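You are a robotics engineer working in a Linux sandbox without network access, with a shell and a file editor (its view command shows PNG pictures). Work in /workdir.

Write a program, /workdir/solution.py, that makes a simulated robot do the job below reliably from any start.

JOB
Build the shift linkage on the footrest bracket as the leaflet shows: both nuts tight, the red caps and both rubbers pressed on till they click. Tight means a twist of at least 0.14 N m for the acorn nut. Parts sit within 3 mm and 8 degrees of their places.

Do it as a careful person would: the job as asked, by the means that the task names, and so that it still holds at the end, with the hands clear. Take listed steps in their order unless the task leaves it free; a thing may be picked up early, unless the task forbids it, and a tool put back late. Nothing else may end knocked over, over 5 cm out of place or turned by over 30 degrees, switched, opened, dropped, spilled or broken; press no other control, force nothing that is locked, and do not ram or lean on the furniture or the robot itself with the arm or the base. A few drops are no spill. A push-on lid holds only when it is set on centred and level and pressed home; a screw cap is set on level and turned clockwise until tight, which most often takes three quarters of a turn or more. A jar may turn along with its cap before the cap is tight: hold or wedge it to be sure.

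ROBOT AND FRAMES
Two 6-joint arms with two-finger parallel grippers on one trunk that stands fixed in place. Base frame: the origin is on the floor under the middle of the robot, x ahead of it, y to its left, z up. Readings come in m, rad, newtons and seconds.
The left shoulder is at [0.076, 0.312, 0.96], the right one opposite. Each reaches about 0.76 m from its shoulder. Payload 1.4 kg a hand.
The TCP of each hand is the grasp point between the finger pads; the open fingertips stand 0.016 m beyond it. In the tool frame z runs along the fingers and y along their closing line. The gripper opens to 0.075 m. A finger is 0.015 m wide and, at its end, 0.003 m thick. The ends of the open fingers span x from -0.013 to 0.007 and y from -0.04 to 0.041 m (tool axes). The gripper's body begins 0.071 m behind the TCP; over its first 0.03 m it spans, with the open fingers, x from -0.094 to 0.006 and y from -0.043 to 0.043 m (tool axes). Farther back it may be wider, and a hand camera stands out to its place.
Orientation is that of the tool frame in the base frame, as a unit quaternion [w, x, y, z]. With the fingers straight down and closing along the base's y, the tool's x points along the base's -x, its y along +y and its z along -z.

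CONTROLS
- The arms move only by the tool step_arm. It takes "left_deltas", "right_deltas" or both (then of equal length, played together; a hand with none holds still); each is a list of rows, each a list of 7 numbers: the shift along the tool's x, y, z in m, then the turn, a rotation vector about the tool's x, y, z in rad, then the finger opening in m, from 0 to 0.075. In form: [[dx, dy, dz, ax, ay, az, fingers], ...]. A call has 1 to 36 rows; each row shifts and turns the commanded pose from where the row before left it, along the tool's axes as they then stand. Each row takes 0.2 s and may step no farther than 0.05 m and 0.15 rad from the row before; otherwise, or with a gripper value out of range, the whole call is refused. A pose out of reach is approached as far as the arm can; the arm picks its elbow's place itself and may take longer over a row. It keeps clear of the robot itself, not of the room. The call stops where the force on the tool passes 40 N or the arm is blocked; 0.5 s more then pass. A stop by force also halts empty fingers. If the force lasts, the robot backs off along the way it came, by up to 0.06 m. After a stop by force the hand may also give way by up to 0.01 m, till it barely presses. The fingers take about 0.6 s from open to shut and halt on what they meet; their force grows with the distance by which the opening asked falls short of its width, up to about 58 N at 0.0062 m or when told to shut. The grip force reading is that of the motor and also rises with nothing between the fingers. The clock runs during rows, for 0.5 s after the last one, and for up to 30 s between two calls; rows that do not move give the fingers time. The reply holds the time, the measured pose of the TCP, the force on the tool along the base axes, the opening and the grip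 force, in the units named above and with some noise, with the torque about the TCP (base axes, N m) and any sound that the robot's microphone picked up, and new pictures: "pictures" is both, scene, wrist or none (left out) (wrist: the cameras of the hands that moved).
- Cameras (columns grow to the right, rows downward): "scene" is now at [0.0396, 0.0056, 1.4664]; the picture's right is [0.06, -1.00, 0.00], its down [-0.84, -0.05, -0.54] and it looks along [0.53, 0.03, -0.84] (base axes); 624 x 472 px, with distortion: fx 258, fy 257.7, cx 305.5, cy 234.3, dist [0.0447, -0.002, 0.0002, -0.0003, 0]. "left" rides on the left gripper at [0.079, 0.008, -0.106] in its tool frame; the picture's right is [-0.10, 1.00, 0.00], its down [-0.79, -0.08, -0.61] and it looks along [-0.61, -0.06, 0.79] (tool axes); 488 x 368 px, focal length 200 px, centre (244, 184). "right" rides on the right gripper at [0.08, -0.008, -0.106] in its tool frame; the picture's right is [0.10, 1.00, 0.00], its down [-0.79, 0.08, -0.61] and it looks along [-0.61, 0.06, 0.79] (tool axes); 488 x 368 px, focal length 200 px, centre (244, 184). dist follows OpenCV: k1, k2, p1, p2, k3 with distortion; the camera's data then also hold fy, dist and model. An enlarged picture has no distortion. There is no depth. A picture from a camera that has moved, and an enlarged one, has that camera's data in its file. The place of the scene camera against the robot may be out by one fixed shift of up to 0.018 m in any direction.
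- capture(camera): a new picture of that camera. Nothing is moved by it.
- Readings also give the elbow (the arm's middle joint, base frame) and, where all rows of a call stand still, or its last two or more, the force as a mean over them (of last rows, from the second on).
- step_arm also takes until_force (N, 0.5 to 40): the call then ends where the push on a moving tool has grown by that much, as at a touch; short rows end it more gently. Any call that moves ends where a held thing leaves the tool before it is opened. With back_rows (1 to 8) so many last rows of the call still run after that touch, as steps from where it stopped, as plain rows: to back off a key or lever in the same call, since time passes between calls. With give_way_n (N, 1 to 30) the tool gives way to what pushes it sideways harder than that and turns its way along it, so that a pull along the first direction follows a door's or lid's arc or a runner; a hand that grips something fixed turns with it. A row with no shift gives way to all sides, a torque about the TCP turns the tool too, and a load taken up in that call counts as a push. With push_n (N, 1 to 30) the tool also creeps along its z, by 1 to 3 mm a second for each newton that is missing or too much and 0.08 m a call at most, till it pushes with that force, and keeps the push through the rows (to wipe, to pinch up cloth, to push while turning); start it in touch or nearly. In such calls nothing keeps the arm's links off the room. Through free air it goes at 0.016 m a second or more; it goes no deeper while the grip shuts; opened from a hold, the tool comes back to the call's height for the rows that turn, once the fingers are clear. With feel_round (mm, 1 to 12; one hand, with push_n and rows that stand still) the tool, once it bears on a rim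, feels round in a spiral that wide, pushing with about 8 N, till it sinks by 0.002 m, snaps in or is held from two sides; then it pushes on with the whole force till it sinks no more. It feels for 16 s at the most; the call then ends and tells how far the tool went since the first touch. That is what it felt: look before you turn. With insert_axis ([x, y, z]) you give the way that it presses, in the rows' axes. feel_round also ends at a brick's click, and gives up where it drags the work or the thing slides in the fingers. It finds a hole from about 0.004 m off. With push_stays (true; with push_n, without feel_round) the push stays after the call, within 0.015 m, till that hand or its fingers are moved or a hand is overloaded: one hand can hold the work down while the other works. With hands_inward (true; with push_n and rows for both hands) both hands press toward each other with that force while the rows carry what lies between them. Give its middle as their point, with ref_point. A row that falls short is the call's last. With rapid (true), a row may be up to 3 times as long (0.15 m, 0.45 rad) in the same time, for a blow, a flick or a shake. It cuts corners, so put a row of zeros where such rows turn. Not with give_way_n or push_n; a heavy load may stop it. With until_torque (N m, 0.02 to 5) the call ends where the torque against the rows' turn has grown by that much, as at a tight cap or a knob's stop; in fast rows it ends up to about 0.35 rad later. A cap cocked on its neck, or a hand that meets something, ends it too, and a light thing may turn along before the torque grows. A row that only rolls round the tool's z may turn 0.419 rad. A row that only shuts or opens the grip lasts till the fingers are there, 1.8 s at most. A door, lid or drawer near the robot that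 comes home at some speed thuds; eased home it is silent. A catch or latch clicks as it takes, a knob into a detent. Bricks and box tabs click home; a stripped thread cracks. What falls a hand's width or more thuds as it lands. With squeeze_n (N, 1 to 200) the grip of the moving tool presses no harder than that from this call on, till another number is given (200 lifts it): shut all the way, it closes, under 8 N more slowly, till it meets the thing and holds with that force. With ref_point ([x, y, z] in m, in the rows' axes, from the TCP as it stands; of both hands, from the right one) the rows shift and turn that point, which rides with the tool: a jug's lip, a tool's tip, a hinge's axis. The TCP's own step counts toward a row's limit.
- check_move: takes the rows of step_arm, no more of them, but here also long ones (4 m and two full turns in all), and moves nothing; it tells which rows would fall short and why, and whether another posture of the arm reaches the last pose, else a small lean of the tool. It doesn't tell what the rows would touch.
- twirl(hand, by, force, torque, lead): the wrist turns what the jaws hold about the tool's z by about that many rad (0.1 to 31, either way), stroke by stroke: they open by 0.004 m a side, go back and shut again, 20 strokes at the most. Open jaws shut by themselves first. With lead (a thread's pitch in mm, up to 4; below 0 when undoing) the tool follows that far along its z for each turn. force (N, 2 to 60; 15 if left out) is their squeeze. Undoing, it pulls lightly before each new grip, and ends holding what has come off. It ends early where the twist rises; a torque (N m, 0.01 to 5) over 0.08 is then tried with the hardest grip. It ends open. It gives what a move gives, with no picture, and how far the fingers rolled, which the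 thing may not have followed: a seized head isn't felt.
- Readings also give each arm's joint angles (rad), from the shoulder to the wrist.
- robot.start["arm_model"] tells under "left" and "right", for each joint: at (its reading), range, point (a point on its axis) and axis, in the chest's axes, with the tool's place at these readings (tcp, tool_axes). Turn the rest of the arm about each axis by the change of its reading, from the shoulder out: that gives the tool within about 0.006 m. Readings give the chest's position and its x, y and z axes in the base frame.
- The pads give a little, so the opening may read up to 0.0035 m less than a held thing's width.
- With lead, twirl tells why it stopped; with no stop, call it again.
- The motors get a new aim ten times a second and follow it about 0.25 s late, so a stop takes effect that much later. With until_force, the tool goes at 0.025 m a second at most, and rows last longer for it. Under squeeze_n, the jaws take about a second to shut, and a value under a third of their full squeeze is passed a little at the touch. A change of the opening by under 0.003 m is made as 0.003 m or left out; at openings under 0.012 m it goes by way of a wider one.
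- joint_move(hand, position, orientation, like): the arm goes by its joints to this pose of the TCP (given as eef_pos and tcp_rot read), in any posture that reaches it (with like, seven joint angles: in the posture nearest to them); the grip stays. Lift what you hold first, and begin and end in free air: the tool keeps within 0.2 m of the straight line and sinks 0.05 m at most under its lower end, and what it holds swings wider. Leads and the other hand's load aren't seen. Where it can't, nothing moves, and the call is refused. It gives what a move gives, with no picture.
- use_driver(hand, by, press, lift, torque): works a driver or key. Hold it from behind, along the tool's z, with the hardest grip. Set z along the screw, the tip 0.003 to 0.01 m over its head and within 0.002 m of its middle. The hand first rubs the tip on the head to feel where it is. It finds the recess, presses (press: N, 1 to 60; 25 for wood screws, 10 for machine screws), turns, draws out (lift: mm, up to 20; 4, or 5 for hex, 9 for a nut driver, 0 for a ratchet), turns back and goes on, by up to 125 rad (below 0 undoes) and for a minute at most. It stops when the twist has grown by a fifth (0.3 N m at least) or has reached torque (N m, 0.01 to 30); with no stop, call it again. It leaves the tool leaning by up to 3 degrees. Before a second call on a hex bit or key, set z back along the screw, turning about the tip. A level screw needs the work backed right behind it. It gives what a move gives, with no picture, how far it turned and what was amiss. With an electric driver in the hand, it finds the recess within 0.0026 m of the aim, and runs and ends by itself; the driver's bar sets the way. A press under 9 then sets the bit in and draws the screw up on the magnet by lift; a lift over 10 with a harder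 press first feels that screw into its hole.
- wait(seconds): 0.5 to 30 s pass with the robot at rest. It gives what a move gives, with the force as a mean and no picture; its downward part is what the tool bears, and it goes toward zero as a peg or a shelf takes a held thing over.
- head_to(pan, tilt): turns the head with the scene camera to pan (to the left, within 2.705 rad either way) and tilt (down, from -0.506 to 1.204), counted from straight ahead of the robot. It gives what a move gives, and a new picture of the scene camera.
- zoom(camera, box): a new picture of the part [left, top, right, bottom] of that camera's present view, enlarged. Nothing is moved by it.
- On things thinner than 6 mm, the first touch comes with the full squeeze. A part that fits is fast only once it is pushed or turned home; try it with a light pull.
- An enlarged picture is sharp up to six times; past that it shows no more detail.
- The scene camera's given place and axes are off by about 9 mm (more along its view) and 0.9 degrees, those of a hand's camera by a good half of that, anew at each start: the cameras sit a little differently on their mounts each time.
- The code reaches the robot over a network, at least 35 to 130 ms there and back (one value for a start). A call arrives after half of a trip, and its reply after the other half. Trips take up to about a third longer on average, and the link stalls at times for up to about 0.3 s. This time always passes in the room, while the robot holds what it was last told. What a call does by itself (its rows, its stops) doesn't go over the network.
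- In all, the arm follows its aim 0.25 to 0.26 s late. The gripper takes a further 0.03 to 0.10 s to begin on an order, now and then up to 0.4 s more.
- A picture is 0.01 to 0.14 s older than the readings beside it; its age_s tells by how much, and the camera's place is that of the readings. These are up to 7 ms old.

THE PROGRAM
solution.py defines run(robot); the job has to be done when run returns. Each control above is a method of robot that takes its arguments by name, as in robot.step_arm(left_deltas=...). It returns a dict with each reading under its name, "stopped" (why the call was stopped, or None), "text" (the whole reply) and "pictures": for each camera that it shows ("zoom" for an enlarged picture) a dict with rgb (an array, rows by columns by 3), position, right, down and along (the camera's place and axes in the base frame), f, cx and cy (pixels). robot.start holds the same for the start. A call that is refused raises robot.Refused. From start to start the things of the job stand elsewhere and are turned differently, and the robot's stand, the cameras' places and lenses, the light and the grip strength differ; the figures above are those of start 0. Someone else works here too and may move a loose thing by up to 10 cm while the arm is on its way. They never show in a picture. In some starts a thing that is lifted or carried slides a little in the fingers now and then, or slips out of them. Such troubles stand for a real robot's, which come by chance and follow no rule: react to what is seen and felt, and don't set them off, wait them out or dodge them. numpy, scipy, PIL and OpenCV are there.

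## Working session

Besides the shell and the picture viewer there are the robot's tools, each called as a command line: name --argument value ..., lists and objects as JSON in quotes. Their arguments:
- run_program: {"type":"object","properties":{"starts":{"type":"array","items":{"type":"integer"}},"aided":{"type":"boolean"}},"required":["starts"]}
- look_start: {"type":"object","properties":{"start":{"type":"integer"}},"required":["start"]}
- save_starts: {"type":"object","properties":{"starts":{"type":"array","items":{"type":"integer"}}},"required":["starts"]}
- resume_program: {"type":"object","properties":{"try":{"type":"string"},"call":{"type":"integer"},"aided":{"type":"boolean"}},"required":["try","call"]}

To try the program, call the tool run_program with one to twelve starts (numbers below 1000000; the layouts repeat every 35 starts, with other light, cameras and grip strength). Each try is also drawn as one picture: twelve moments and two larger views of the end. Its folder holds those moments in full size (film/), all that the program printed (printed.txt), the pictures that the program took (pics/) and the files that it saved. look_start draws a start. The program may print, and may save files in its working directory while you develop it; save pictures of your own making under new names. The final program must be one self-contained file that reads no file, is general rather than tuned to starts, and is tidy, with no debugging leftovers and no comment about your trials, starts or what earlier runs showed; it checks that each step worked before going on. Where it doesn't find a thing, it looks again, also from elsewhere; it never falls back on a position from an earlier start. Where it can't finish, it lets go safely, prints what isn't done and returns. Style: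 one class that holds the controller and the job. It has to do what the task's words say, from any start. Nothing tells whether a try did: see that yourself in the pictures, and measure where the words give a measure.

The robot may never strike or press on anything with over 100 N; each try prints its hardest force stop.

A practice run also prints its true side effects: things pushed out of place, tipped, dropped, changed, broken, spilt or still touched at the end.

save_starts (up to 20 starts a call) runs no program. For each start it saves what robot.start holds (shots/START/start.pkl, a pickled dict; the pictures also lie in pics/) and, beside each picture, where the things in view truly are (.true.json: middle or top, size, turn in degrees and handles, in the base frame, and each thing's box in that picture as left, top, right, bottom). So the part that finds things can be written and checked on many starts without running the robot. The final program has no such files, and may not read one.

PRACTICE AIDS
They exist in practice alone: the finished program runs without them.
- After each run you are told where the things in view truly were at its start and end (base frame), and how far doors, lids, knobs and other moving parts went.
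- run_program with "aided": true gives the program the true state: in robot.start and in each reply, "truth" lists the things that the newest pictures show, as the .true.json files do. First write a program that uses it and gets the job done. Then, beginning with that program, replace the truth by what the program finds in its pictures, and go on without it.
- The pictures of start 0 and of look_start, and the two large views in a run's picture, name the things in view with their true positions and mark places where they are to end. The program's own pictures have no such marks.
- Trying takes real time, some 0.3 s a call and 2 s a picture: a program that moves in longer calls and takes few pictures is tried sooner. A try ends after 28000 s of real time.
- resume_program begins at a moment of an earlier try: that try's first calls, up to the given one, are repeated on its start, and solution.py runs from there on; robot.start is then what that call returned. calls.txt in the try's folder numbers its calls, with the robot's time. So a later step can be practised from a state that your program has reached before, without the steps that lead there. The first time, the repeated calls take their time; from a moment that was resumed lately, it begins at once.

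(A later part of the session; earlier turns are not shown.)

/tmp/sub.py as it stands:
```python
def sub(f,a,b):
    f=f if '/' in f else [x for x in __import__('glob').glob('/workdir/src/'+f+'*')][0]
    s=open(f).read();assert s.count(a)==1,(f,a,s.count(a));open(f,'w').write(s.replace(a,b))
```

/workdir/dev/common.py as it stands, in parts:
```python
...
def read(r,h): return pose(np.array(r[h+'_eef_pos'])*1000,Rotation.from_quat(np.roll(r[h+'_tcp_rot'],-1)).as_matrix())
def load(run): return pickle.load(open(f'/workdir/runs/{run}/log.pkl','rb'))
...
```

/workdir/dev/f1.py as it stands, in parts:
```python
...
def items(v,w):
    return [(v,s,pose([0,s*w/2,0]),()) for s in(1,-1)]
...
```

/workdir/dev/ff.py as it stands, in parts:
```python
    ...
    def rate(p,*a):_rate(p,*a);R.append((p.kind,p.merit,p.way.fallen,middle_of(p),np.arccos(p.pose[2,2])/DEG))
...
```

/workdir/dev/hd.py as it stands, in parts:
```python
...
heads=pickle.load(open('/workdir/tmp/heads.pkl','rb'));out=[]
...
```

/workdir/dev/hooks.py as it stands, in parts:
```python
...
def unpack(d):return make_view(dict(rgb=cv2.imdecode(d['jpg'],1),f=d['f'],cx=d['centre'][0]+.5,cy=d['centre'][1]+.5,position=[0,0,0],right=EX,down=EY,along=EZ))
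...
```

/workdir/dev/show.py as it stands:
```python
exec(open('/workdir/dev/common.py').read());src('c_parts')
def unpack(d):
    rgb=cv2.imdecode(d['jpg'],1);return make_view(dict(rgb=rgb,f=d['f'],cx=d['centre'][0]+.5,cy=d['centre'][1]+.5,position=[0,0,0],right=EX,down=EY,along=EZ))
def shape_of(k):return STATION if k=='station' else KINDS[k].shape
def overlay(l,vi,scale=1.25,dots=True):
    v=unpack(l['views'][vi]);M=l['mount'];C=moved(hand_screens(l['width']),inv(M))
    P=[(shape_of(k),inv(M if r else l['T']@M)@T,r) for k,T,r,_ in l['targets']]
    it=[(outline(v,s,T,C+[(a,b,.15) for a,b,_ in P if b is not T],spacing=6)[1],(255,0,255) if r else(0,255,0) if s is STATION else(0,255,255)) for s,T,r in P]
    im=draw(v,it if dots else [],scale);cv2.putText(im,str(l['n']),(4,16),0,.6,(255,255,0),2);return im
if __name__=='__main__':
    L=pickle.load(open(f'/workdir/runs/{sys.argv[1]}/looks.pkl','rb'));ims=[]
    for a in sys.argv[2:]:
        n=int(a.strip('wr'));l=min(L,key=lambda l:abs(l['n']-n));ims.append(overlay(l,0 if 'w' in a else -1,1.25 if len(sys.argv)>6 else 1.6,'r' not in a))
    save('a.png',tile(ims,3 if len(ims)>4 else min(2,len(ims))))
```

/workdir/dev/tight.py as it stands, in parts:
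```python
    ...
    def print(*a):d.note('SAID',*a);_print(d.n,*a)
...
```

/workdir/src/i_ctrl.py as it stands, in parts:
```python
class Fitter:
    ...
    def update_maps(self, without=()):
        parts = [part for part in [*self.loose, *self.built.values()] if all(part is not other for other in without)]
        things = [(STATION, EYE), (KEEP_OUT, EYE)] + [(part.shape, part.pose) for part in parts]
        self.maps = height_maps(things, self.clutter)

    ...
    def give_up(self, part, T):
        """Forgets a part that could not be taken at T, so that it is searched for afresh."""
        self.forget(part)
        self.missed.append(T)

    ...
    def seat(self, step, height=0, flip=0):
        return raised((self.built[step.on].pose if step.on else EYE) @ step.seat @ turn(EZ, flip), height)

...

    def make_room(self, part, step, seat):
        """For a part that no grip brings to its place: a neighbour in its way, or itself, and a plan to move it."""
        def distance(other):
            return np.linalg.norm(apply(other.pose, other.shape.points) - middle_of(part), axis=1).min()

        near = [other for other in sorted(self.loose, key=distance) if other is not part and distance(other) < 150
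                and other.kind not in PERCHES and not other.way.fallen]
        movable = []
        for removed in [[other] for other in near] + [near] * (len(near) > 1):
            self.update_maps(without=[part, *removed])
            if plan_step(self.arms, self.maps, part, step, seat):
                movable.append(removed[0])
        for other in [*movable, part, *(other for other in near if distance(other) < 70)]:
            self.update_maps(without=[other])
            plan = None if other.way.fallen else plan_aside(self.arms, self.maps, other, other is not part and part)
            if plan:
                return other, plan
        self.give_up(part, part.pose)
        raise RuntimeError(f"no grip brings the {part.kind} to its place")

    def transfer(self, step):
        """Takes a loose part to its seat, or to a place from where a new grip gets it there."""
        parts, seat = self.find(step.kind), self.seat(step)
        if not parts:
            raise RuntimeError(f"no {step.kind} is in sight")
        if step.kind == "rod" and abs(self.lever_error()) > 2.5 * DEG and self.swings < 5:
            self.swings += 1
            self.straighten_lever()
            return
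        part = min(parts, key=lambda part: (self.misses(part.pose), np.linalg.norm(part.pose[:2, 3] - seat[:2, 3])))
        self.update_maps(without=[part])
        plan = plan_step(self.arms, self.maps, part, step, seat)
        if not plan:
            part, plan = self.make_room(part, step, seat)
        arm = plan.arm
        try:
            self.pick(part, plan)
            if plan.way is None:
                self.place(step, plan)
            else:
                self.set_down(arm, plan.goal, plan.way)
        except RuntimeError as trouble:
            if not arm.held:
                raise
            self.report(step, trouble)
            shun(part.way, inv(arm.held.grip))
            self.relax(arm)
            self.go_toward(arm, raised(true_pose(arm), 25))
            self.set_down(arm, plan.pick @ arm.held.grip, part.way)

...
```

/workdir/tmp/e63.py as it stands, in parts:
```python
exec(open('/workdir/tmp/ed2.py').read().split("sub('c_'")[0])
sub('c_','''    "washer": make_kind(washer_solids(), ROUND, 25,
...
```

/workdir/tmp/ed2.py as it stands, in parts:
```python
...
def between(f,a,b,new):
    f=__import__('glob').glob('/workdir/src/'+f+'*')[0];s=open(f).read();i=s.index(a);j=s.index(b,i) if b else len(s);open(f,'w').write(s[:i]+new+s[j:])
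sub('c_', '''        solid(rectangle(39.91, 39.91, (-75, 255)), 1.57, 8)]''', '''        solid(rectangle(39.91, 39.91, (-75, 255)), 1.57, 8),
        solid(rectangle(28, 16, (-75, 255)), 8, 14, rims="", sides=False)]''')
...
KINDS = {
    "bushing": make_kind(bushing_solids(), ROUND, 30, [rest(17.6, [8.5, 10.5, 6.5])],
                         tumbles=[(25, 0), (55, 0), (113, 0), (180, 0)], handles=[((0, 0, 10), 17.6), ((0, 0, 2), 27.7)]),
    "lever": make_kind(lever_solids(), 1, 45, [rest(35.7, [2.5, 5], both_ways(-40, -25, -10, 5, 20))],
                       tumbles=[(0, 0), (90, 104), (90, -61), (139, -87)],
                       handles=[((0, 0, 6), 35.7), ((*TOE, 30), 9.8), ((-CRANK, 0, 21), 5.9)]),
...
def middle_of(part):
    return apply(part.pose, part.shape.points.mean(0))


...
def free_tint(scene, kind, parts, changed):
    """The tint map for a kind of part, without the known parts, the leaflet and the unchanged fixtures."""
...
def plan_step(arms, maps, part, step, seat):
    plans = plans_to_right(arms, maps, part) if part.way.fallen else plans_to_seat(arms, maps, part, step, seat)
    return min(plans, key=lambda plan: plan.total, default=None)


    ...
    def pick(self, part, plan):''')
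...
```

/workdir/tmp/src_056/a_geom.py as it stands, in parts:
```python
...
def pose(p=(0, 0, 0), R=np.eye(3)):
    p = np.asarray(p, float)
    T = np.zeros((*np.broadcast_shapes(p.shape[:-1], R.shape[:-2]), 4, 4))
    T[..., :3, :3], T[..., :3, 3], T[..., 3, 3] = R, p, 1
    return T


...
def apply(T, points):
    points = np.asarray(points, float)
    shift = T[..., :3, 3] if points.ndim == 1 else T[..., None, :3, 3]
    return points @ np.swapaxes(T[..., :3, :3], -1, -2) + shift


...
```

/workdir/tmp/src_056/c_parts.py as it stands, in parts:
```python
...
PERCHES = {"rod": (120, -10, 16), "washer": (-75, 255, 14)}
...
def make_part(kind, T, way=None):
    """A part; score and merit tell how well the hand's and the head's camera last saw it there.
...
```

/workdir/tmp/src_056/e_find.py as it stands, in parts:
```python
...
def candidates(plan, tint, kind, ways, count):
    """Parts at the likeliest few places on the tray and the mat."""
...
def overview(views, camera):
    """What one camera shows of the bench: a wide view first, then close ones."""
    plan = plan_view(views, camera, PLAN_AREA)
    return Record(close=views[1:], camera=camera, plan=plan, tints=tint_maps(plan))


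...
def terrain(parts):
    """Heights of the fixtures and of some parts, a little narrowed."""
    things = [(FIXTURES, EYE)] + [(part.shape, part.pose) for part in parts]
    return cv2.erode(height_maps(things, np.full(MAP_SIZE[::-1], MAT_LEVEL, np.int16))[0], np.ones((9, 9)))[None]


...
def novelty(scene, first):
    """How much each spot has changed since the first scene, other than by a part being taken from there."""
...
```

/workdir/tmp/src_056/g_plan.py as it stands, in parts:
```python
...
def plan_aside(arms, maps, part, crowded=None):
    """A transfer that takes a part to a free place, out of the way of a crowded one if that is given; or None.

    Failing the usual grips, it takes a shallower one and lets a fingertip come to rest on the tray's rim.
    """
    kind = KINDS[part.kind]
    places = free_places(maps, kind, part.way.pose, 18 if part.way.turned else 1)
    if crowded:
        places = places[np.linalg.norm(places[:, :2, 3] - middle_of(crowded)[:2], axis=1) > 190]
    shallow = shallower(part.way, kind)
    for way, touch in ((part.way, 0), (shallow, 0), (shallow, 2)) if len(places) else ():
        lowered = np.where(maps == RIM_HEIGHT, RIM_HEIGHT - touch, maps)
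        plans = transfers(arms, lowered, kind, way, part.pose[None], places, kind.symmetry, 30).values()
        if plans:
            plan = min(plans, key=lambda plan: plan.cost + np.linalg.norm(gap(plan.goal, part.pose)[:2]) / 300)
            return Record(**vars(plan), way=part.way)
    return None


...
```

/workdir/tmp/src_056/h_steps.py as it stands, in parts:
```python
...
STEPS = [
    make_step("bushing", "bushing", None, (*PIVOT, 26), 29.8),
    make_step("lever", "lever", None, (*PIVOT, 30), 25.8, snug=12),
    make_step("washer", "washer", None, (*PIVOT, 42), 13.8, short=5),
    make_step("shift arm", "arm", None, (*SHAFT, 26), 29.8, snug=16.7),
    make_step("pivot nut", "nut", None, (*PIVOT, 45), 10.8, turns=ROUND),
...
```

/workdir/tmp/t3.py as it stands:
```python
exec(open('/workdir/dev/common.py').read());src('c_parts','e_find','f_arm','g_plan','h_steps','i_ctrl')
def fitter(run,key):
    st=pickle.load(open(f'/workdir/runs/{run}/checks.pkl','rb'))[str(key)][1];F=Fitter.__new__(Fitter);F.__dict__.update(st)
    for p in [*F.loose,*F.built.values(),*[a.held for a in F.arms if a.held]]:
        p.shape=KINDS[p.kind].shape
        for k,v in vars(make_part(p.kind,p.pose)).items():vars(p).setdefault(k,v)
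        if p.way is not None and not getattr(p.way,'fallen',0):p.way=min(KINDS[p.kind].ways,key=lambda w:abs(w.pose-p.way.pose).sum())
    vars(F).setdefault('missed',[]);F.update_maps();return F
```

```bash
cd /workdir; dmesg 2>/dev/null | tail -5; tail -3 runs/056_start63/printed.txt; tail -3 runs/056_start63/calls.txt; tail -4 runs/056_start63/log.txt | cut -c1-200; ls -la runs/056_start63; grep -n "PICK\|SAID\|SURVEY\|BUILT\|STEP" runs/056_start57/log.txt | sed -n '18,62p' | cut -c1-220
```

```text
1285 1506.8 s zoom
1286 1506.9 s zoom
1287 1507.0 s zoom
1274     look sc 0.82/1231 d [0.3 0.1 0.2 0.2 0.0 0.0] aim 25.0 built 0.00 0.70 0.80 0.96 0.79 0.00 0.64 0.41 0.00 0.60 lv -1.3/1.4
1275 step l 3 cmd [2.7 -1.2 24.9] at [19.0 98.2 131.2] F [-1.1 0.9 0.9] T [ 0.   -0.02  0.03] w 0.0/0   
1276 step l 7 cmd [-2.0 -0.2 30.0] at [18.5 97.1 155.6] F [-0.3 0.8 -1.5] T [-0.01 -0.04 -0.01] w 0.0/0   
1278     look sc 0.85/1219 d [0.7 1.1 -0.5 -0.2 -0.0 0.2] aim -4.9 built 0.00 0.73 0.82 0.76 0.73 0.00 0.72 0.41 0.59 0.74 lv -1.1/1.2
total 95116
drwxr-xr-x   3 agent agent     4096 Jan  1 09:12 .
drwxr-xr-x 150 agent agent     4096 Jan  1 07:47 ..
-rw-r--r--   1 agent agent    25773 Jan  1  1970 calls.txt
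-rw-r--r--   1 agent agent 49851061 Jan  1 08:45 checks.pkl
drwxr-xr-x   2 agent agent     4096 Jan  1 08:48 film
-rw-r--r--   1 agent agent  1452899 Jan  1  1970 film.png
-rw-r--r--   1 agent agent 10656011 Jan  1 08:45 heads.pkl
-rw-r--r--   1 agent agent   118522 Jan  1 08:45 log.txt
-rw-r--r--   1 agent agent 35146771 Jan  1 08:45 looks.pkl
-rw-r--r--   1 agent agent        0 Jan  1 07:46 printed.txt
-rw-r--r--   1 agent agent   123097 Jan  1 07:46 solution.py
273: 373 STEP pivot nut cpu 99 sim 349
276: 382 SURVEY rod 1.04 cap 1.84 cap 1.66 peg 1.68 toe 1.62 t0.30 nut 1.53 nut 1.54 lever -0.2 shift arm -0.5
277: 382 PICK nut left cost 0.46 direct from [-14.7 190.7 -0.0] z [1.7 -0.0 -9.8] x [-9.8 0.0 -1.7] place z [0.9 -1.5 -9.8] x [-4.9 8.5 -1.7] open 34
284: 390 SAID pivot nut: the nut is not where it was seen
287: 399 SURVEY rod 1.05 cap 1.83 cap 1.69 peg 1.69 toe 1.62 t0.29 nut 1.53 nut 1.52 lever -0.2 shift arm -0.4
288: 399 PICK nut left cost 0.46 direct from [-74.7 187.3 -0.0] z [1.7 0.0 -9.8] x [-9.8 -0.2 -1.7] place z [0.9 -1.5 -9.8] x [-4.9 8.5 -1.7] open 34
488: 635 BUILT pivot nut 0.73 [0.0 0.0 0.0 0.0 0.0 -124.5] True
490: 635 STEP shaft nut cpu 151 sim 752
493: 644 SURVEY rod 1.06 cap 1.81 cap 1.72 peg 1.69 toe 1.63 t0.34 nut 1.53 lever -1.9 shift arm 0.4
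494: 644 PICK nut right cost 3.75 relay from [70.3 -316.4 -0.0] z [0.0 -0.0 -10.0] x [3.2 9.5 -0.0] place z [0.0 -0.0 -10.0] x [-5.0 8.7 -0.0] open 34
502: 654 SAID shaft nut: the nut is not where it was seen
505: 663 SURVEY rod 1.04 cap 1.82 cap 1.72 peg 1.67 toe 1.62 t0.28 nut 1.53 lever -1.9 shift arm 0.4
506: 663 PICK nut right cost 3.72 relay from [70.5 -316.4 -0.1] z [0.0 -0.0 -10.0] x [3.2 9.5 -0.0] place z [0.0 -0.0 -10.0] x [-5.0 8.7 -0.0] open 34
512: 670 SAID shaft nut: the nut is not where it was seen
515: 679 SURVEY rod 1.07 cap 1.83 cap 1.72 peg 1.67 toe 1.62 t0.27 nut 1.54 lever -1.9 shift arm 0.6
516: 679 PICK nut right cost 3.71 relay from [70.5 -316.4 -0.1] z [0.0 -0.0 -10.0] x [3.2 9.5 -0.0] place z [0.0 -0.0 -10.0] x [-5.0 8.7 -0.0] open 34
522: 686 SAID shaft nut: the nut is not where it was seen
525: 695 SURVEY rod 1.06 cap 1.83 cap 1.72 peg 1.66 toe 1.62 t0.27 nut 0.86 F88 lever -1.9 shift arm 0.4
526: 695 SAID shaft nut: no grip brings the nut to its place
528: 703 SURVEY rod 1.06 cap 1.83 cap 1.72 peg 1.67 toe 1.62 t0.25 nut 0.81 lever -1.9 shift arm 0.5
529: 703 SAID shaft nut: no grip brings the nut to its place
531: 711 SURVEY rod 1.06 cap 1.83 cap 1.72 peg 1.66 toe 1.62 t0.22 nut 0.86 F121 lever -1.9 shift arm 0.7
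532: 711 SAID shaft nut: no grip brings the nut to its place
534: 719 SURVEY rod 1.07 cap 1.83 cap 1.72 peg 1.66 toe 1.62 t0.23 nut 0.76 F121 lever -1.9 shift arm 0.4
535: 719 PICK nut left cost 1.73 relay from [-65.6 240.9 24.4] z [7.1 -0.1 -7.1] x [-7.1 0.1 -7.1] place z [-0.0 -5.9 -8.1] x [-0.0 -8.1 5.9] open 36.0
541: 726 SAID shaft nut: the nut is not where it was seen
544: 735 SURVEY rod 1.05 cap 1.83 cap 1.72 peg 1.66 toe 1.62 t0.24 lever -1.9 shift arm 0.4
553: 764 PICK peg rubber right cost 0.27 relay from [85.7 -266.3 2.0] z [5.0 0.0 -8.7] x [-8.7 0.0 -5.0] place z [5.0 0.0 -8.7] x [-8.7 0.0 -5.0] open 48
592: 821 SURVEY rod 1.07 cap 1.83 cap 1.72 toe 1.62 t0.24 peg 1.28 nut 1.29 F123 lever -1.9 shift arm 0.4
593: 821 PICK nut right cost 1.87 relay from [62.6 -315.7 14.8] z [1.7 -0.3 -9.8] x [-9.7 1.7 -1.7] place z [6.7 3.9 -6.3] x [-5.5 -3.2 -7.8] open 36.0
672: 927 SURVEY rod 1.06 cap 1.83 cap 1.71 toe 1.62 t0.25 peg 1.28 nut 1.40 lever -1.8 shift arm 0.5
673: 927 PICK nut right cost 0.54 direct from [-13.8 -268.5 -0.0] z [3.0 1.6 -9.4] x [-8.3 -4.3 -3.4] place z [1.7 3.0 -9.4] x [-4.7 -8.1 -3.4] open 34
884:1174 BUILT shaft nut 0.62 [0.0 0.0 0.0 -0.0 0.0 50.8] True
886:1174 STEP rod cpu 309 sim 1449
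889:1183 SURVEY rod 1.05 cap 1.81 cap 1.70 toe 1.64 t0.33 peg 1.29 lever -2.0 shift arm 0.1
890:1183 SAID rod: no grip brings the rod to its place
892:1191 SURVEY cap 1.81 cap 1.68 toe 1.62 t0.33 peg 1.29 rod 1.03 lever -2.0 shift arm 0.1
893:1191 PICK rod left cost 0.62 direct from [-131.2 169.9 7.8] z [0.0 -3.4 -9.4] x [-0.0 9.4 -3.4] place z [0.0 -3.4 -9.4] x [-0.0 9.4 -3.4] open 21.2
900:1199 SAID rod: the rod is not where it was seen
903:1208 SURVEY cap 1.83 cap 1.70 toe 1.62 t0.34 peg 1.29 rod 0.96 lever -2.0 shift arm 0.1
904:1208 PICK rod left cost 0.5 direct from [-131.3 187.4 8.1] z [4.3 -5.0 -7.5] x [2.5 8.7 -4.3] place z [4.3 -5.0 -7.5] x [2.5 8.7 -4.3] open 21.2
917:1224 SAID rod: the fingers did not shut on the rod
920:1233 SURVEY cap 1.82 cap 1.70 toe 1.63 t0.35 peg 1.28 rod 0.97 F25 lever -1.9 shift arm 0.1
921:1233 PICK rod left cost 0.77 relay from [-129.1 195.9 6.8] z [3.6 -4.9 -7.9] x [2.0 8.7 -4.5] place z [5.0 -0.1 -8.7] x [-8.7 0.2 -5.0] open 21.2
928:1241 SAID rod: the rod is not where it was seen
```

```bash
cd /workdir; export OMP_NUM_THREADS=1; ulimit -v 1800000; cat > tmp/e64.py <<'E'
exec(open('/workdir/tmp/ed2.py').read().split("sub('c_'")[0])
sub('g_','''        places = places[np.linalg.norm(places[:, :2, 3] - middle_of(crowded)[:2], axis=1) > 190]
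''','''        distances = np.linalg.norm(places[:, :2, 3] - middle_of(crowded)[:2], axis=1)
        places = places[(distances > 150) & (abs(places[:, 1, 3]) > 140)]
''')
sub('g_','''    """A transfer that takes a part to a free place, out of the way of a crowded one if that is given; or None.
''','''    """A transfer of a part to a free place, or None. For the sake of a crowded part, it also shuns the bracket.
''')
between('i_','    def make_room(','    def transfer(','''    def make_room(self, part, step, seat):
        """For a part that no grip brings to its place: a neighbour in its way, or itself, and a plan to move it."""
        def distance(other, spots=(middle_of(part), seat[:3, 3])):
            return np.linalg.norm(apply(other.pose, other.shape.points)[:, None] - spots, axis=-1).min()

        near = [other for other in sorted(self.loose, key=distance) if other is not part and distance(other) < 150
                and other.kind not in PERCHES and not other.way.fallen]
        movable = []
        for removed in [[other] for other in near] + [near] * (len(near) > 1):
            self.update_maps(without=[part, *removed])
            if plan_step(self.arms, self.maps, part, step, seat):
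                movable.append(removed[0])
                break
        for other in [*movable, *(other for other in near if distance(other, [middle_of(part)]) < 60), part]:
            self.update_maps(without=[other])
            plan = None if other.way.fallen else plan_aside(self.arms, self.maps, other, other is not part and part)
            if plan:
                return other, plan
        self.give_up(part, part.pose)
        raise RuntimeError(f"no grip brings the {part.kind} to its place")

''')
E
python3 tmp/e64.py
cat > tmp/q35.py <<'E'
__name__='x';exec(open('/workdir/dev/ff.py').read());exec(open('/workdir/tmp/t3.py').read().split('\n',1)[1])
import resource;M=lambda:round(resource.getrusage(0).ru_maxrss/1e3)
print(M(),'MB')
for a in sys.argv[1:]:
  run,key,name=a.split(':');F=fitter(run,key);step=[s for s in STEPS if s.name==name][0];part=[p for p in F.loose if p.kind==step.kind][0];t0=time.time();print(M(),'MB')
  for k in range(3):
    F.update_maps(without=[part]);plan=plan_step(F.arms,F.maps,part,step,F.seat(step))
    if plan:print('plan',plan.total);break
    try:p,plan=F.make_room(part,step,F.seat(step))
    except RuntimeError as e:print(e);break
    print(a,f'{time.time()-t0:.0f}s',p.kind,round(plan.cost,2),plan.arm.hand,'z',plan.pick[:3,2],'x',plan.pick[:3,0],'goal',plan.goal[:3,3],M(),'MB');p.pose=plan.goal
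E
cat > tmp/q38.py <<'E'
__name__='x';exec(open('/workdir/dev/ff.py').read());exec(open('/workdir/tmp/t3.py').read().split('\n',1)[1])
for f in sorted(glob.glob('/workdir/runs/056*/heads.pkl')):
    H=pickle.load(open(f,'rb'));o=[];first=overview([unpack(v) for v in H[1]['views']],H[1]['head'])
    for h in ([h for h in H if 'shaft nut' in h['built'] and 'rod' not in h['built']][0],H[-1]):
        sc=overview([unpack(v) for v in h['views']],h['head']);s=''
        for kind,spot in PERCHES.items():
            p=make_part(kind,pose(spot),KINDS[kind].ways[0]);rate(p,sc,sc.tints['any']);s+=f" {kind}{'-' if kind in h['built'] else '+'}{p.merit:.2f}"
        o.append(s)
    others=[make_part(k,T) for k,T in h['built'].values()];tint=free_tint(sc,'rod',others,novelty(sc,first));P=candidates(sc.plan,tint,'rod',KINDS['rod'].ways,6);g=terrain(others)
    for p in P:rate(p,sc,tint,g)
    print(f[14:25],*o,[(round(p.merit,2),*middle_of(p)[:2].round().astype(int).tolist()) for p in sorted(P,key=lambda p:-p.merit)[:2]],flush=True)
E
(timeout -s KILL 100 python3 tmp/q38.py > tmp/o0 2>&1 & timeout -s KILL 100 python3 tmp/q35.py "056_start57:shaft nut:shaft nut" "056_start57:rod:rod" "056_start56:peg rubber:peg rubber"; wait); cat tmp/o0
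```

```text
229 MB
229 MB
056_start57:shaft nut:shaft nut 8s peg rubber 0.27 right z [ 0.5   0.   -0.87] x [-0.87  0.   -0.5 ] goal [ -85. -270.    0.] 229 MB
056_start57:shaft nut:shaft nut 15s nut 2.49 right z [ 0.34  0.07 -0.94] x [-0.92 -0.19 -0.34] goal [  50. -270.   -0.] 229 MB
plan 0.5427664129268271
229 MB
056_start57:rod:rod 3s peg rubber 0.0 right z [-0.  0. -1.] x [ 0.26 -0.97 -0.  ] goal [ -85. -200.   -0.] 229 MB
plan 2.6115633591410505
229 MB
056_start56:peg rubber:peg rubber 7s peg rubber 6.71 right z [ 0.35  0.15 -0.93] x [-0.    0.99  0.16] goal [  57.55 -227.16   16.3 ] 229 MB
plan 0.6633653549564237
056_start30  rod+0.90 washer-0.65  rod-0.66 washer-0.59 [(np.float32(0.84), -131, 82), (np.float32(0.83), -131, 155)]
056_start31  rod+1.05 washer-0.73  rod-0.66 washer-0.73 [(np.float32(0.79), -63, -18), (np.float32(0.5), 104, -6)]
056_start32  rod+1.01 washer-0.63  rod-0.61 washer-0.58 [(np.float32(0.78), 166, 203), (np.float32(0.77), 166, 210)]
056_start33  rod+0.98 washer-0.69  rod-0.64 washer-0.68 [(np.float32(0.93), -130, 177), (np.float32(0.92), -130, 180)]
056_start34  rod+0.94 washer-0.61  rod-0.63 washer-0.60 [(np.float32(0.87), -131, 141), (np.float32(0.83), -130, 83)]
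056_start56  rod+0.89 washer-0.68  rod-0.61 washer-0.63 [(np.float32(0.78), -131, 164), (np.float32(0.77), -131, 162)]
056_start57  rod+1.05 washer-0.73  rod+1.04 washer-0.68 [(np.float32(0.96), -132, 176), (np.float32(0.95), -132, 155)]
056_start60  rod+1.05 washer-0.69  rod-0.65 washer-0.62 [(np.float32(0.99), -130, 155), (np.float32(0.96), -130, 158)]
056_start61  rod+0.95 washer-0.68  rod-0.66 washer-0.63 [(np.float32(0.8), -130, 162), (np.float32(0.76), -130, 165)]
056_start63  rod+1.03 washer-0.74  rod-0.62 washer-0.57 [(np.float32(0.82), -130, 180), (np.float32(0.79), -130, 171)]
```

```bash
cd /workdir; ls; ls src; wc -l src/*; free -m; cat src/e_find.py
```

```text
__pycache__
dev
mont.py
pics
runs
shots
solution.py
src
start0
tmp
a_geom.py
b_shape.py
c_parts.py
d_vision.py
e_find.py
f_arm.py
g_plan.py
h_steps.py
i_ctrl.py
   153 src/a_geom.py
   113 src/b_shape.py
   298 src/c_parts.py
   153 src/d_vision.py
   370 src/e_find.py
    86 src/f_arm.py
   277 src/g_plan.py
    47 src/h_steps.py
   814 src/i_ctrl.py
  2311 total
               total        used        free      shared  buff/cache   available
Mem:            3984         365        3504          13         346        3619
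Swap:              0           0           0
def sweep(view, shape, guesses, reach, screens=(), shrink=1, keep=4):
    """The best of several guesses (camera frame), each slid across the picture by up to reach pixels."""
    found = []
    for T in guesses:
        index, pixels, normals = outline(view, shape, T, screens, 3 + 2 * shrink)
        if len(index) > 10:
            shift, merit = best_shift(view, pixels, normals, reach, shrink)
            middle = apply(T, shape.points[index]).mean(0)
            shifted = middle + np.r_[shift, 0] * middle[2] / view.f
            found.append((merit / len(index) ** 0.5, pose(R=rot(np.cross(unit(middle), unit(shifted)))) @ T))
    return [T for _, T in sorted(found, key=lambda item: -item[0])[:keep]]


def likely_poses(T, doubt, count):
    draws = np.random.default_rng(0).normal(size=(count // 2, 6)) @ np.linalg.cholesky(doubt).T
    return nudged(T, np.vstack([np.zeros(6), draws, -draws]))


def find_carrier(views, carrier, doubt, mount, targets, screens, guesses, reach, shrink=1, reaches=(7, 5, 3, 2)):
    """Like match, from a rough start: the first target, the station, is swept for in the first view."""
    def fit(start):
        T, _ = match(views[:1], carrier, doubt, mount, targets[:1], screens, reaches, start)
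        return Record(score=targets[0].score, pose=T)

    swept = sweep(views[0], targets[0].shape, guesses, reach, moved(screens, inv(mount)), shrink)
    best = best_of([fit(inv(mount @ T)) for T in [inv(carrier @ mount), *swept]])
    best = best_of([best, fit(best.pose)])
    return match(views, carrier, doubt, mount, targets, screens, (5, 3, 2, 2), best.pose)


def find_tool(view, T, doubt, mount, targets, screens):
    """The tool's pose from one wide view; the more it is in doubt, the more guesses are tried."""
    blur = np.sqrt(np.trace(doubt[:3, :3]) + 150 ** 2 * np.trace(doubt[3:, 3:]))
    if blur < 2:
        return match([view], T, doubt, mount, targets, screens, (6, 4, 3))[0]
    guesses, reach = inv(likely_poses(T, 2 * doubt, int(min(6 * blur, 200))) @ mount), min(4 + 3 * blur, 50)
    reaches = [each for each in (20, 14, 10, 7, 5, 3, 2) if each <= max(7, reach / 2)]
    return find_carrier([view], T, 4 * doubt, mount, targets, screens, guesses, reach, 1 + (blur > 15), reaches)[0]


def refit(views, carrier, mount, lost, targets, screens, doubt):
    """Looks for one of the targets afresh, from many guesses; the carrier's pose is taken as known."""
    screens = screens + [(t.shape, t.pose if t.riding else inv(carrier) @ t.pose, 0.15)
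                         for t in targets if t is not lost]
    tries = [target(lost.shape, lost.pose, doubt, lost.riding) for _ in range(21)]
    for attempt, guess in zip(tries, likely_poses(lost.pose, doubt, 20)):
        attempt.pose = guess
        match(views, carrier, spread(0, 0), mount, [attempt], screens, (6, 4, 2))
    best = max(tries, key=lambda t: t.score * t.count / (t.count + 40) * (1.1 if t is tries[0] else 1))
    lost.pose = lost.prior = best.pose


def slide_doubt(part):
    """How a held part may have moved in the fingers; one that is held by its hub may also have spun."""
    spin = 0.08 * np.r_[0, 0, 0, part.pose[:3, 2]] * (KINDS[part.kind].symmetry == 1)
    return SLIDE_DOUBT + np.outer(spin, spin)


def hinge_doubt(part):
    """How the held rod may have tipped between the pads when an eye bears on something."""
    tip = 0.08 * np.r_[np.cross(EY, part.pose[:3, 3] - 10 * EZ), EY]
    return spread((0.1, 0.01, 0.1), (0.001, 0.001, 0.0001)) + np.outer(tip, tip)


def along_sight(part, fitted, eye, down):
    """A held part's fitted pose, slid along the line of sight toward where it was gripped.

    Its size in a picture tells its distance poorly, and if it has slid in the fingers, then downward.
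    """
    middle = part.shape.points.mean(0)
    spot = apply(fitted, middle)
    ray = spot - eye
    by_grip = ray @ np.linalg.inv(0.5 ** 2 * np.eye(3) + 2 ** 2 * np.outer(down, down))
    by_size = part.shape.points.var(0).sum() / 0.12 ** 2
    return pose(ray * (by_grip @ (apply(part.grip, middle) - spot)) / (by_grip @ ray + by_size)) @ fitted


def between_pads(rod):
    """The held rod's pose, swung about the eye by the camera till its shiny shaft runs midway between the pads."""
    eye, axis = mouth(rod, EYE), rod.pose[:3, 1]
    return pose(eye) @ turn(EZ, eye[1] / eye[0] - axis[1] / axis[0]) @ pose(-eye) @ rod.pose


def find_mount(view, opening, nominal):
    """A hand camera's pose on its tool, from its view of the fingers at a known opening."""
    fingers = target(make_shape(finger_solids(1, opening) + finger_solids(-1, opening)), EYE)
    fits = []
    for depths in np.arange(-21, 22, 3).reshape(3, -1):
        guesses = inv(nominal @ pose(np.outer(depths, EZ)))
        mount, _ = find_carrier([view], nominal, spread(5, 0.006), EYE, [fingers], (), guesses, 0.13 * view.f)
        fits.append(Record(pose=mount, score=fingers.score))
    return best_of(fits).pose


def plan_view(views, camera, area, scale=1.0):
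    """The pictures of one camera joined into one that looks straight down on an area."""
    eye = camera[:3, 3]
    flat = pose(eye, np.diag([1.0, -1, -1]))
    size = (np.array([area[1] - area[0], area[3] - area[2]]) * scale).astype(int)
    view = Record(f=scale * eye[2], centre=np.array([eye[0] - area[0], area[3] - eye[1]]) * scale, size=size,
                  pose=flat, maps={}, tones=np.zeros((size[1], size[0], 3), np.float32))
    grid = np.dstack([*np.meshgrid(np.arange(size[0]), np.arange(size[1])), np.zeros(size[::-1])])
    rays = (grid - np.r_[view.centre, -view.f]) @ (inv(camera) @ flat)[:3, :3].T
    for source in views:
        pixels = project(source, rays).astype(np.float32)
        inside = in_frame(source, pixels) | (source is views[0])
        view.tones[inside] = cv2.remap(source.tones, pixels, None, cv2.INTER_LINEAR,
                                       borderMode=cv2.BORDER_REPLICATE)[inside]
    return view


def silhouette(view, shape, T):
    mask = np.zeros(view.size[::-1], np.uint8)
    for s in shape.solids:
        cv2.fillConvexPoly(mask, cv2.convexHull(project(view, apply(T, s.corners)).round().astype(np.int32)), 1)
    return mask


def disc(radius):
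    return cv2.getStructuringElement(cv2.MORPH_ELLIPSE, (2 * radius + 1,) * 2)


def grown(image, radius):
    return cv2.dilate(image, disc(radius))


def rest_doubt(part, camera):
    """The doubt about a loose part. On the level, a grazing view leaves its height freer; a fallen one
    that is not yet rated may lie anyhow, and is known least along the line of sight.
    """
    sight = unit(camera[:3, 3] - middle_of(part))
    if part.way.fallen and not part.merit:
        return spread(1.5, 0.1) + np.pad(np.outer(sight, sight) * 5 ** 2, (0, 3))
    tilt = 0.015 if part.way.fallen else 0.001
    return spread((4, 4, 0.3 / max(sight[2], 0.2)), (tilt, tilt, 0.1 if part.way.turned else 0.001))


def middle_of(part):
    return apply(part.pose, part.shape.points.mean(0))


def sweep_part(view, camera, part, screens, reach, yaws=(-0.2, -0.1, 0, 0.1, 0.2)):
    """Poses of a loose part, moved and turned about the upright to where the view shows it best."""
    middle, eye, found = middle_of(part), camera[:3, 3], []
    guesses = pose(middle) @ turn(EZ, np.array(yaws if part.way.turned else [0])) @ pose(-middle) @ part.pose
    pixels = reach * view.f / np.linalg.norm(middle - eye)
    for T in sweep(view, part.shape, inv(camera) @ guesses, pixels, screens, keep=2 + len(yaws) // 10):
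        motion = camera @ T @ inv(part.pose)
        ray = apply(motion, middle) - eye
        weighted = np.linalg.solve(rest_doubt(part, camera)[:3, :3], ray)
        spot = eye + ray * (weighted @ (middle - eye)) / (weighted @ ray)
        found.append(pose(spot) @ turn(EZ, heading(motion) * part.way.turned) @ pose(-middle) @ part.pose)
    return found


def fits_of(part, guesses, views, camera, screens=(), reaches=(6, 4, 3, 2)):
    tries = [target(part.shape, guess, rest_doubt(part, camera)) for guess in guesses]
    for attempt in tries:
        match(views, camera, spread(0, 0), EYE, [attempt], screens, reaches)
    return tries


def best_of(fits):
    return max(fits, key=lambda fit: fit.score)


def follow_part(view, camera, part, screens):
    """A loose part's fit in a hand's view; of fits that look alike, the one nearest to where it was surveyed."""
    def merit(fit):
        step = gap(part.surveyed, fit.pose)
        return fit.score - 0.012 * np.linalg.norm(step[:3]) - 0.4 * np.linalg.norm(step[3:])

    guesses = [part.surveyed, *sweep_part(view, camera, part, screens, 5 if part.score else 18)]
    return max(fits_of(part, guesses, [view], camera, screens, (4, 3, 2)), key=merit)


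def log_colours(plan):
    """The plan view's log colours, counted from the grey of the bracket's plate."""
    logs = np.log(np.maximum(plan.tones ** 2 / 256 - 5, 1))
    spots = project(plan, apply(inv(plan.pose), np.linspace([-45, -120, 13], [-45, 120, 13], 60))).astype(int)
    return logs - np.median(logs[spots[:, 1], spots[:, 0]], axis=0)


def ramp(values, zero, one):
    return np.clip((values - zero) / (one - zero), 0, 1).astype(np.float32)


def tint_maps(plan):
    """How much each spot looks like a cap, the bushing, a nut, or anything but the blue tray and green mat."""
    red, green, blue = cv2.split(log_colours(plan))
    glitter = cv2.GaussianBlur(abs(green - cv2.GaussianBlur(green, (0, 0), 2.5)), (0, 0), 1.5)
    darkness = np.maximum(-0.15 - green, 0)
    strange = ramp(np.maximum(green, blue) - red - 0.2 * darkness, 0.2, 0.06)
    return {"cap": ramp(red - green, 0.4, 0.7), "bushing": ramp(green - blue, 0.25, 0.55),
            "nut": ramp(glitter, 0.03, 0.15) * grown(cv2.blur(strange, (3, 3)), 5), "any": strange}


def bulky(mask):
    """Those regions of a mask that are wider than any part."""
    return cv2.morphologyEx(mask.astype(np.uint8), cv2.MORPH_OPEN, disc(28))


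def clutter_map(scene):
    """Heights of what stands round the tray: the leaflet leans back, and other things are low."""
    x, y = np.meshgrid(*(np.arange(size) + corner for size, corner in zip(MAP_SIZE, MAP_CORNER)))
    ground = np.dstack([x, y, np.full(x.shape, MAT_LEVEL)])
    pixels = project(scene.plan, apply(inv(scene.plan.pose), ground)).astype(np.float32)
    strange, yellow = (cv2.remap(cv2.blur(scene.tints[name], (5, 5)), pixels, None, cv2.INTER_NEAREST,
                                 borderMode=cv2.BORDER_REPLICATE) > 0.4 for name in ("any", "bushing"))
    strange &= x > TRAY[1]
    depth = np.maximum.accumulate(bulky(strange & ~yellow) | (x > 200) & (abs(y) > 500), axis=1).cumsum(1)
    heights = np.where(depth > 0, np.minimum(10 + 1.8 * depth, 270), MAT_LEVEL)
    return np.maximum(heights, np.where(bulky(strange) | (abs(y) > 432) & (x > -170), 50, MAT_LEVEL)).astype(np.int16)


def stencil(plan, shape, T):
    """Weights that take the mean inside a shape less the mean round it, and their corner in the plan view."""
    mask = silhouette(plan, shape, inv(plan.pose) @ T)
    x, y, width, height = cv2.boundingRect(mask)
    mask = np.pad(mask[y:y + height, x:x + width], 6)
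    ring = grown(mask, 6) - grown(mask, 1)
    return (mask / max(mask.sum(), 1) - ring / max(ring.sum(), 1)).astype(np.float32), np.array([x, y]) - 6


def best_fit(plan, tint, shape, T, reach):
    """The greatest contrast of a shape in a tint map when it is shifted by up to reach, and its pose there."""
    weights, corner = stencil(plan, shape, T)
    size = np.array(weights.shape[::-1]) + 2 * reach
    patch = cv2.warpAffine(tint, np.c_[np.eye(2), reach - corner], tuple(map(int, size)), flags=cv2.INTER_NEAREST)
    _, contrast, _, best = cv2.minMaxLoc(cv2.matchTemplate(patch, weights, cv2.TM_CCORR))
    scale = (plan.pose[2, 3] - apply(T, shape.points.mean(0))[2]) / plan.f
    return contrast, pose([*(np.array(best) - reach) * [scale, -scale], 0]) @ T


def candidates(plan, tint, kind, ways, count):
    """Parts at the likeliest few places on the tray and the mat."""
    shape, found = KINDS[kind].shape, []
    for way in ways:
        radius = np.linalg.norm(apply(way.pose, shape.points)[:, :2], axis=1).max()
        span = np.pi if way.lying else 2 * np.pi / (1 if way.fallen else KINDS[kind].symmetry)
        for x, y, yaw in product((-65, 155), (-330, -110, 110, 330), np.arange(0, span, min(6 / radius, 0.35))):
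            found.append((*best_fit(plan, tint, shape, pose([x, y, -1]) @ turn(EZ, yaw) @ way.pose, 112), way))
    parts = []
    for contrast, T, way in sorted(found, key=lambda item: -item[0]):
        spot = apply(T, shape.points.mean(0))
        near = sum(np.linalg.norm(middle_of(part) - spot) < 25 for part in parts)
        if len(parts) < count and near < min(count / 3, 3) and contrast > 0.2:
            T = raised(T, ground_level(*spot[:2]) + 1)
            parts.append(make_part(kind, best_fit(plan, tint, shape, T, 8)[1], way))
    return parts


def end_for_end(part):
    """The pose of a part that is turned round about the upright through its middle."""
    middle = apply(part.pose, (part.shape.points.min(0) + part.shape.points.max(0)) / 2)
    return pose(middle) @ turn(EZ, np.pi) @ pose(-middle) @ part.pose


def end_tones(view, T, radii):
    """Tones on rings round the origin of a part at T; None if that end of it is not seen."""
    pixels = project(view, apply(T, [np.c_[circle(radius), np.zeros(32)] for radius in radii])).astype(np.float32)
    if unit(inv(T)[:3, 3])[2] > -0.28 or not in_frame(view, pixels).all():
        return None
    return cv2.remap(view.tones, pixels, None, cv2.INTER_LINEAR).mean(2)


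def hollowness(view, part, T):
    """Above zero if the end at the origin of a two-ended part at T is shaded like a hole, below if it is even."""
    if part.kind == "cap":
        tones = end_tones(view, T, [1, 2, 4.8, 5.8])
        return 0 if tones is None else np.clip(2.5 * (0.94 - tones[:2].mean() / tones[2:].mean()), -0.3, 0.3)
    bore = np.linalg.norm(part.shape.points[:, :2], axis=1).min()
    tones = end_tones(view, T, bore * np.array([0.3, 0.5, 0.7, 0.85]))
    return 0 if tones is None else np.clip((tones.std() - 5.7) / 15, -0.15, 0.15)


def right_way_round(part, view, camera, screens=()):
    """Fits a lying part both ways round and keeps the likelier; earlier views count through its trust."""
    fits = [best_of(fits_of(part, T @ pose(np.outer([-4, -2, 0, 2, 4], EZ)), [view], camera, screens))
            for T in (part.pose, end_for_end(part))]
    kept, turned = (fit.score + hollowness(view, part, inv(camera) @ fit.pose) for fit in fits)
    trust = part.trust / 2 + kept - turned
    best = fits[0] if trust >= 0 else fits[1]
    part.pose, part.trust = best.pose, abs(trust)
    return best


def overview(views, camera):
    """What one camera shows of the bench: a wide view first, then close ones."""
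    plan = plan_view(views, camera, PLAN_AREA)
    return Record(close=views[1:], camera=camera, plan=plan, tints=tint_maps(plan))


def nearest_view(scene, part):
    spot = apply(inv(scene.camera), middle_of(part))
    return min(scene.close, key=lambda view: np.linalg.norm(project(view, spot) - view.size / 2))


def rate(part, scene, tint, ground=None):
    """Fits a loose part to the close views, and to the ground if that is given; its merit counts edges and tint."""
    view = nearest_view(scene, part)
    if ground is not None:
        part.pose = grounded(part, ground, scene.camera)
    if not part.way.lying or part.way.fallen and not part.merit:
        options = {"yaws": np.r_[-0.1, 0.1, np.arange(0, 6.2, 0.17)]} if part.way.fallen else {}
        guesses = [part.pose, *sweep_part(view, scene.camera, part, (), 9, **options)]
        best = best_of(fits_of(part, guesses, scene.close, scene.camera))
        part.pose = best.pose
    if part.way.lying:
        best = right_way_round(part, view, scene.camera)
    if ground is not None:
        part.pose = grounded(part, ground, scene.camera)
    part.merit = best.score + best_fit(scene.plan, tint, part.shape, part.pose, 2)[0]
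    if part.way.fallen:
        askew = np.ptp(part.shape.points, axis=0).max() * min(np.arccos(part.pose[2, 2]), 1)
        strayed = abs(np.arccos(part.pose[2, 2]) - np.arccos(part.way.pose[2, 2])) > 0.45
        part.merit -= 1 if strayed or askew < 7 else 0.05
    if part.kind == "cap" and (ground is not None or part.way.fallen):
        T = inv(scene.camera) @ part.pose
        part.merit += hollowness(view, part, T) - hollowness(view, part, T @ pose(13 * EZ) @ turn(EX, np.pi)) / 2


def find_heading(scene, part, angles, built):
    """Finds how far a part has swung on its stud, starting from some turns about it."""
    def swung(T):
        return part.pose @ turn(EZ, heading(inv(part.pose) @ T))

    back = inv(scene.camera)
    screens = moved([(FIXTURES, EYE, 0.15)] + [(p.shape, p.pose, 0.15) for p in built if p is not part], back)
    swept = sweep(nearest_view(scene, part), part.shape, back @ part.pose @ turn(EZ, angles), 2, screens, keep=6)
    fits = [target(part.shape, swung(scene.camera @ T), HEADING_DOUBT) for T in swept]
    for fit in fits:
        match(scene.close, scene.camera, spread(0, 0), EYE, [fit], screens, (4, 3, 2))
    if fits and best_of(fits).score > 0.4:
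        part.pose = swung(best_of(fits).pose)


def terrain(parts):
    """Heights of the fixtures and of some parts, a little narrowed."""
    things = [(FIXTURES, EYE)] + [(part.shape, part.pose) for part in parts]
    return cv2.erode(height_maps(things, np.full(MAP_SIZE[::-1], MAT_LEVEL, np.int16))[0], np.ones((9, 9)))[None]


def grounded(part, ground, camera):
    """A part's pose, slid along the line of sight to the lowest place at which it is clear of the ground."""
    poses = pose(np.outer(np.arange(-30, 90, 0.5), unit(camera[:3, 3] - middle_of(part)))) @ part.pose
    return poses[np.argmax(overhead(ground, apply(poses, part.shape.points[::2]), 0).min(1) > -0.2)]


def novelty(scene, first):
    """How much each spot has changed since the first scene, other than by a part being taken from there."""
    difference = np.log(scene.plan.tones / first.plan.tones)
    shading = cv2.medianBlur(np.clip(128 + 200 * difference, 0, 255).astype(np.uint8), 61)
    difference -= (shading.astype(np.float32) - 128) / 200
    bared = grown(first.tints["any"], 2) * (1 - scene.tints["any"]) * (1 - cover(scene, FIXTURES, EYE))
    return ramp(np.linalg.norm(cv2.blur(difference, (3, 3)), axis=2), 0.08, 0.4) * (1 - bared)


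def cover(scene, shape, T):
    return grown(silhouette(scene.plan, shape, inv(scene.plan.pose) @ T), 3)


def free_tint(scene, kind, parts, new):
    """The tint map for a kind of part, without the known parts, the leaflet and the fixtures, but with what is new."""
    taken = grown(bulky(scene.tints["any"] > 0.5), 3) | cover(scene, FIXTURES, EYE)
    taken[:28] = taken[-28:] = 1
    tint = np.where(taken, new, 1) * scene.tints.get(kind, np.maximum(scene.tints["any"], new))
    for part in parts:
        tint *= 1 - cover(scene, part.shape, part.pose)
    return tint.astype(np.float32)
```

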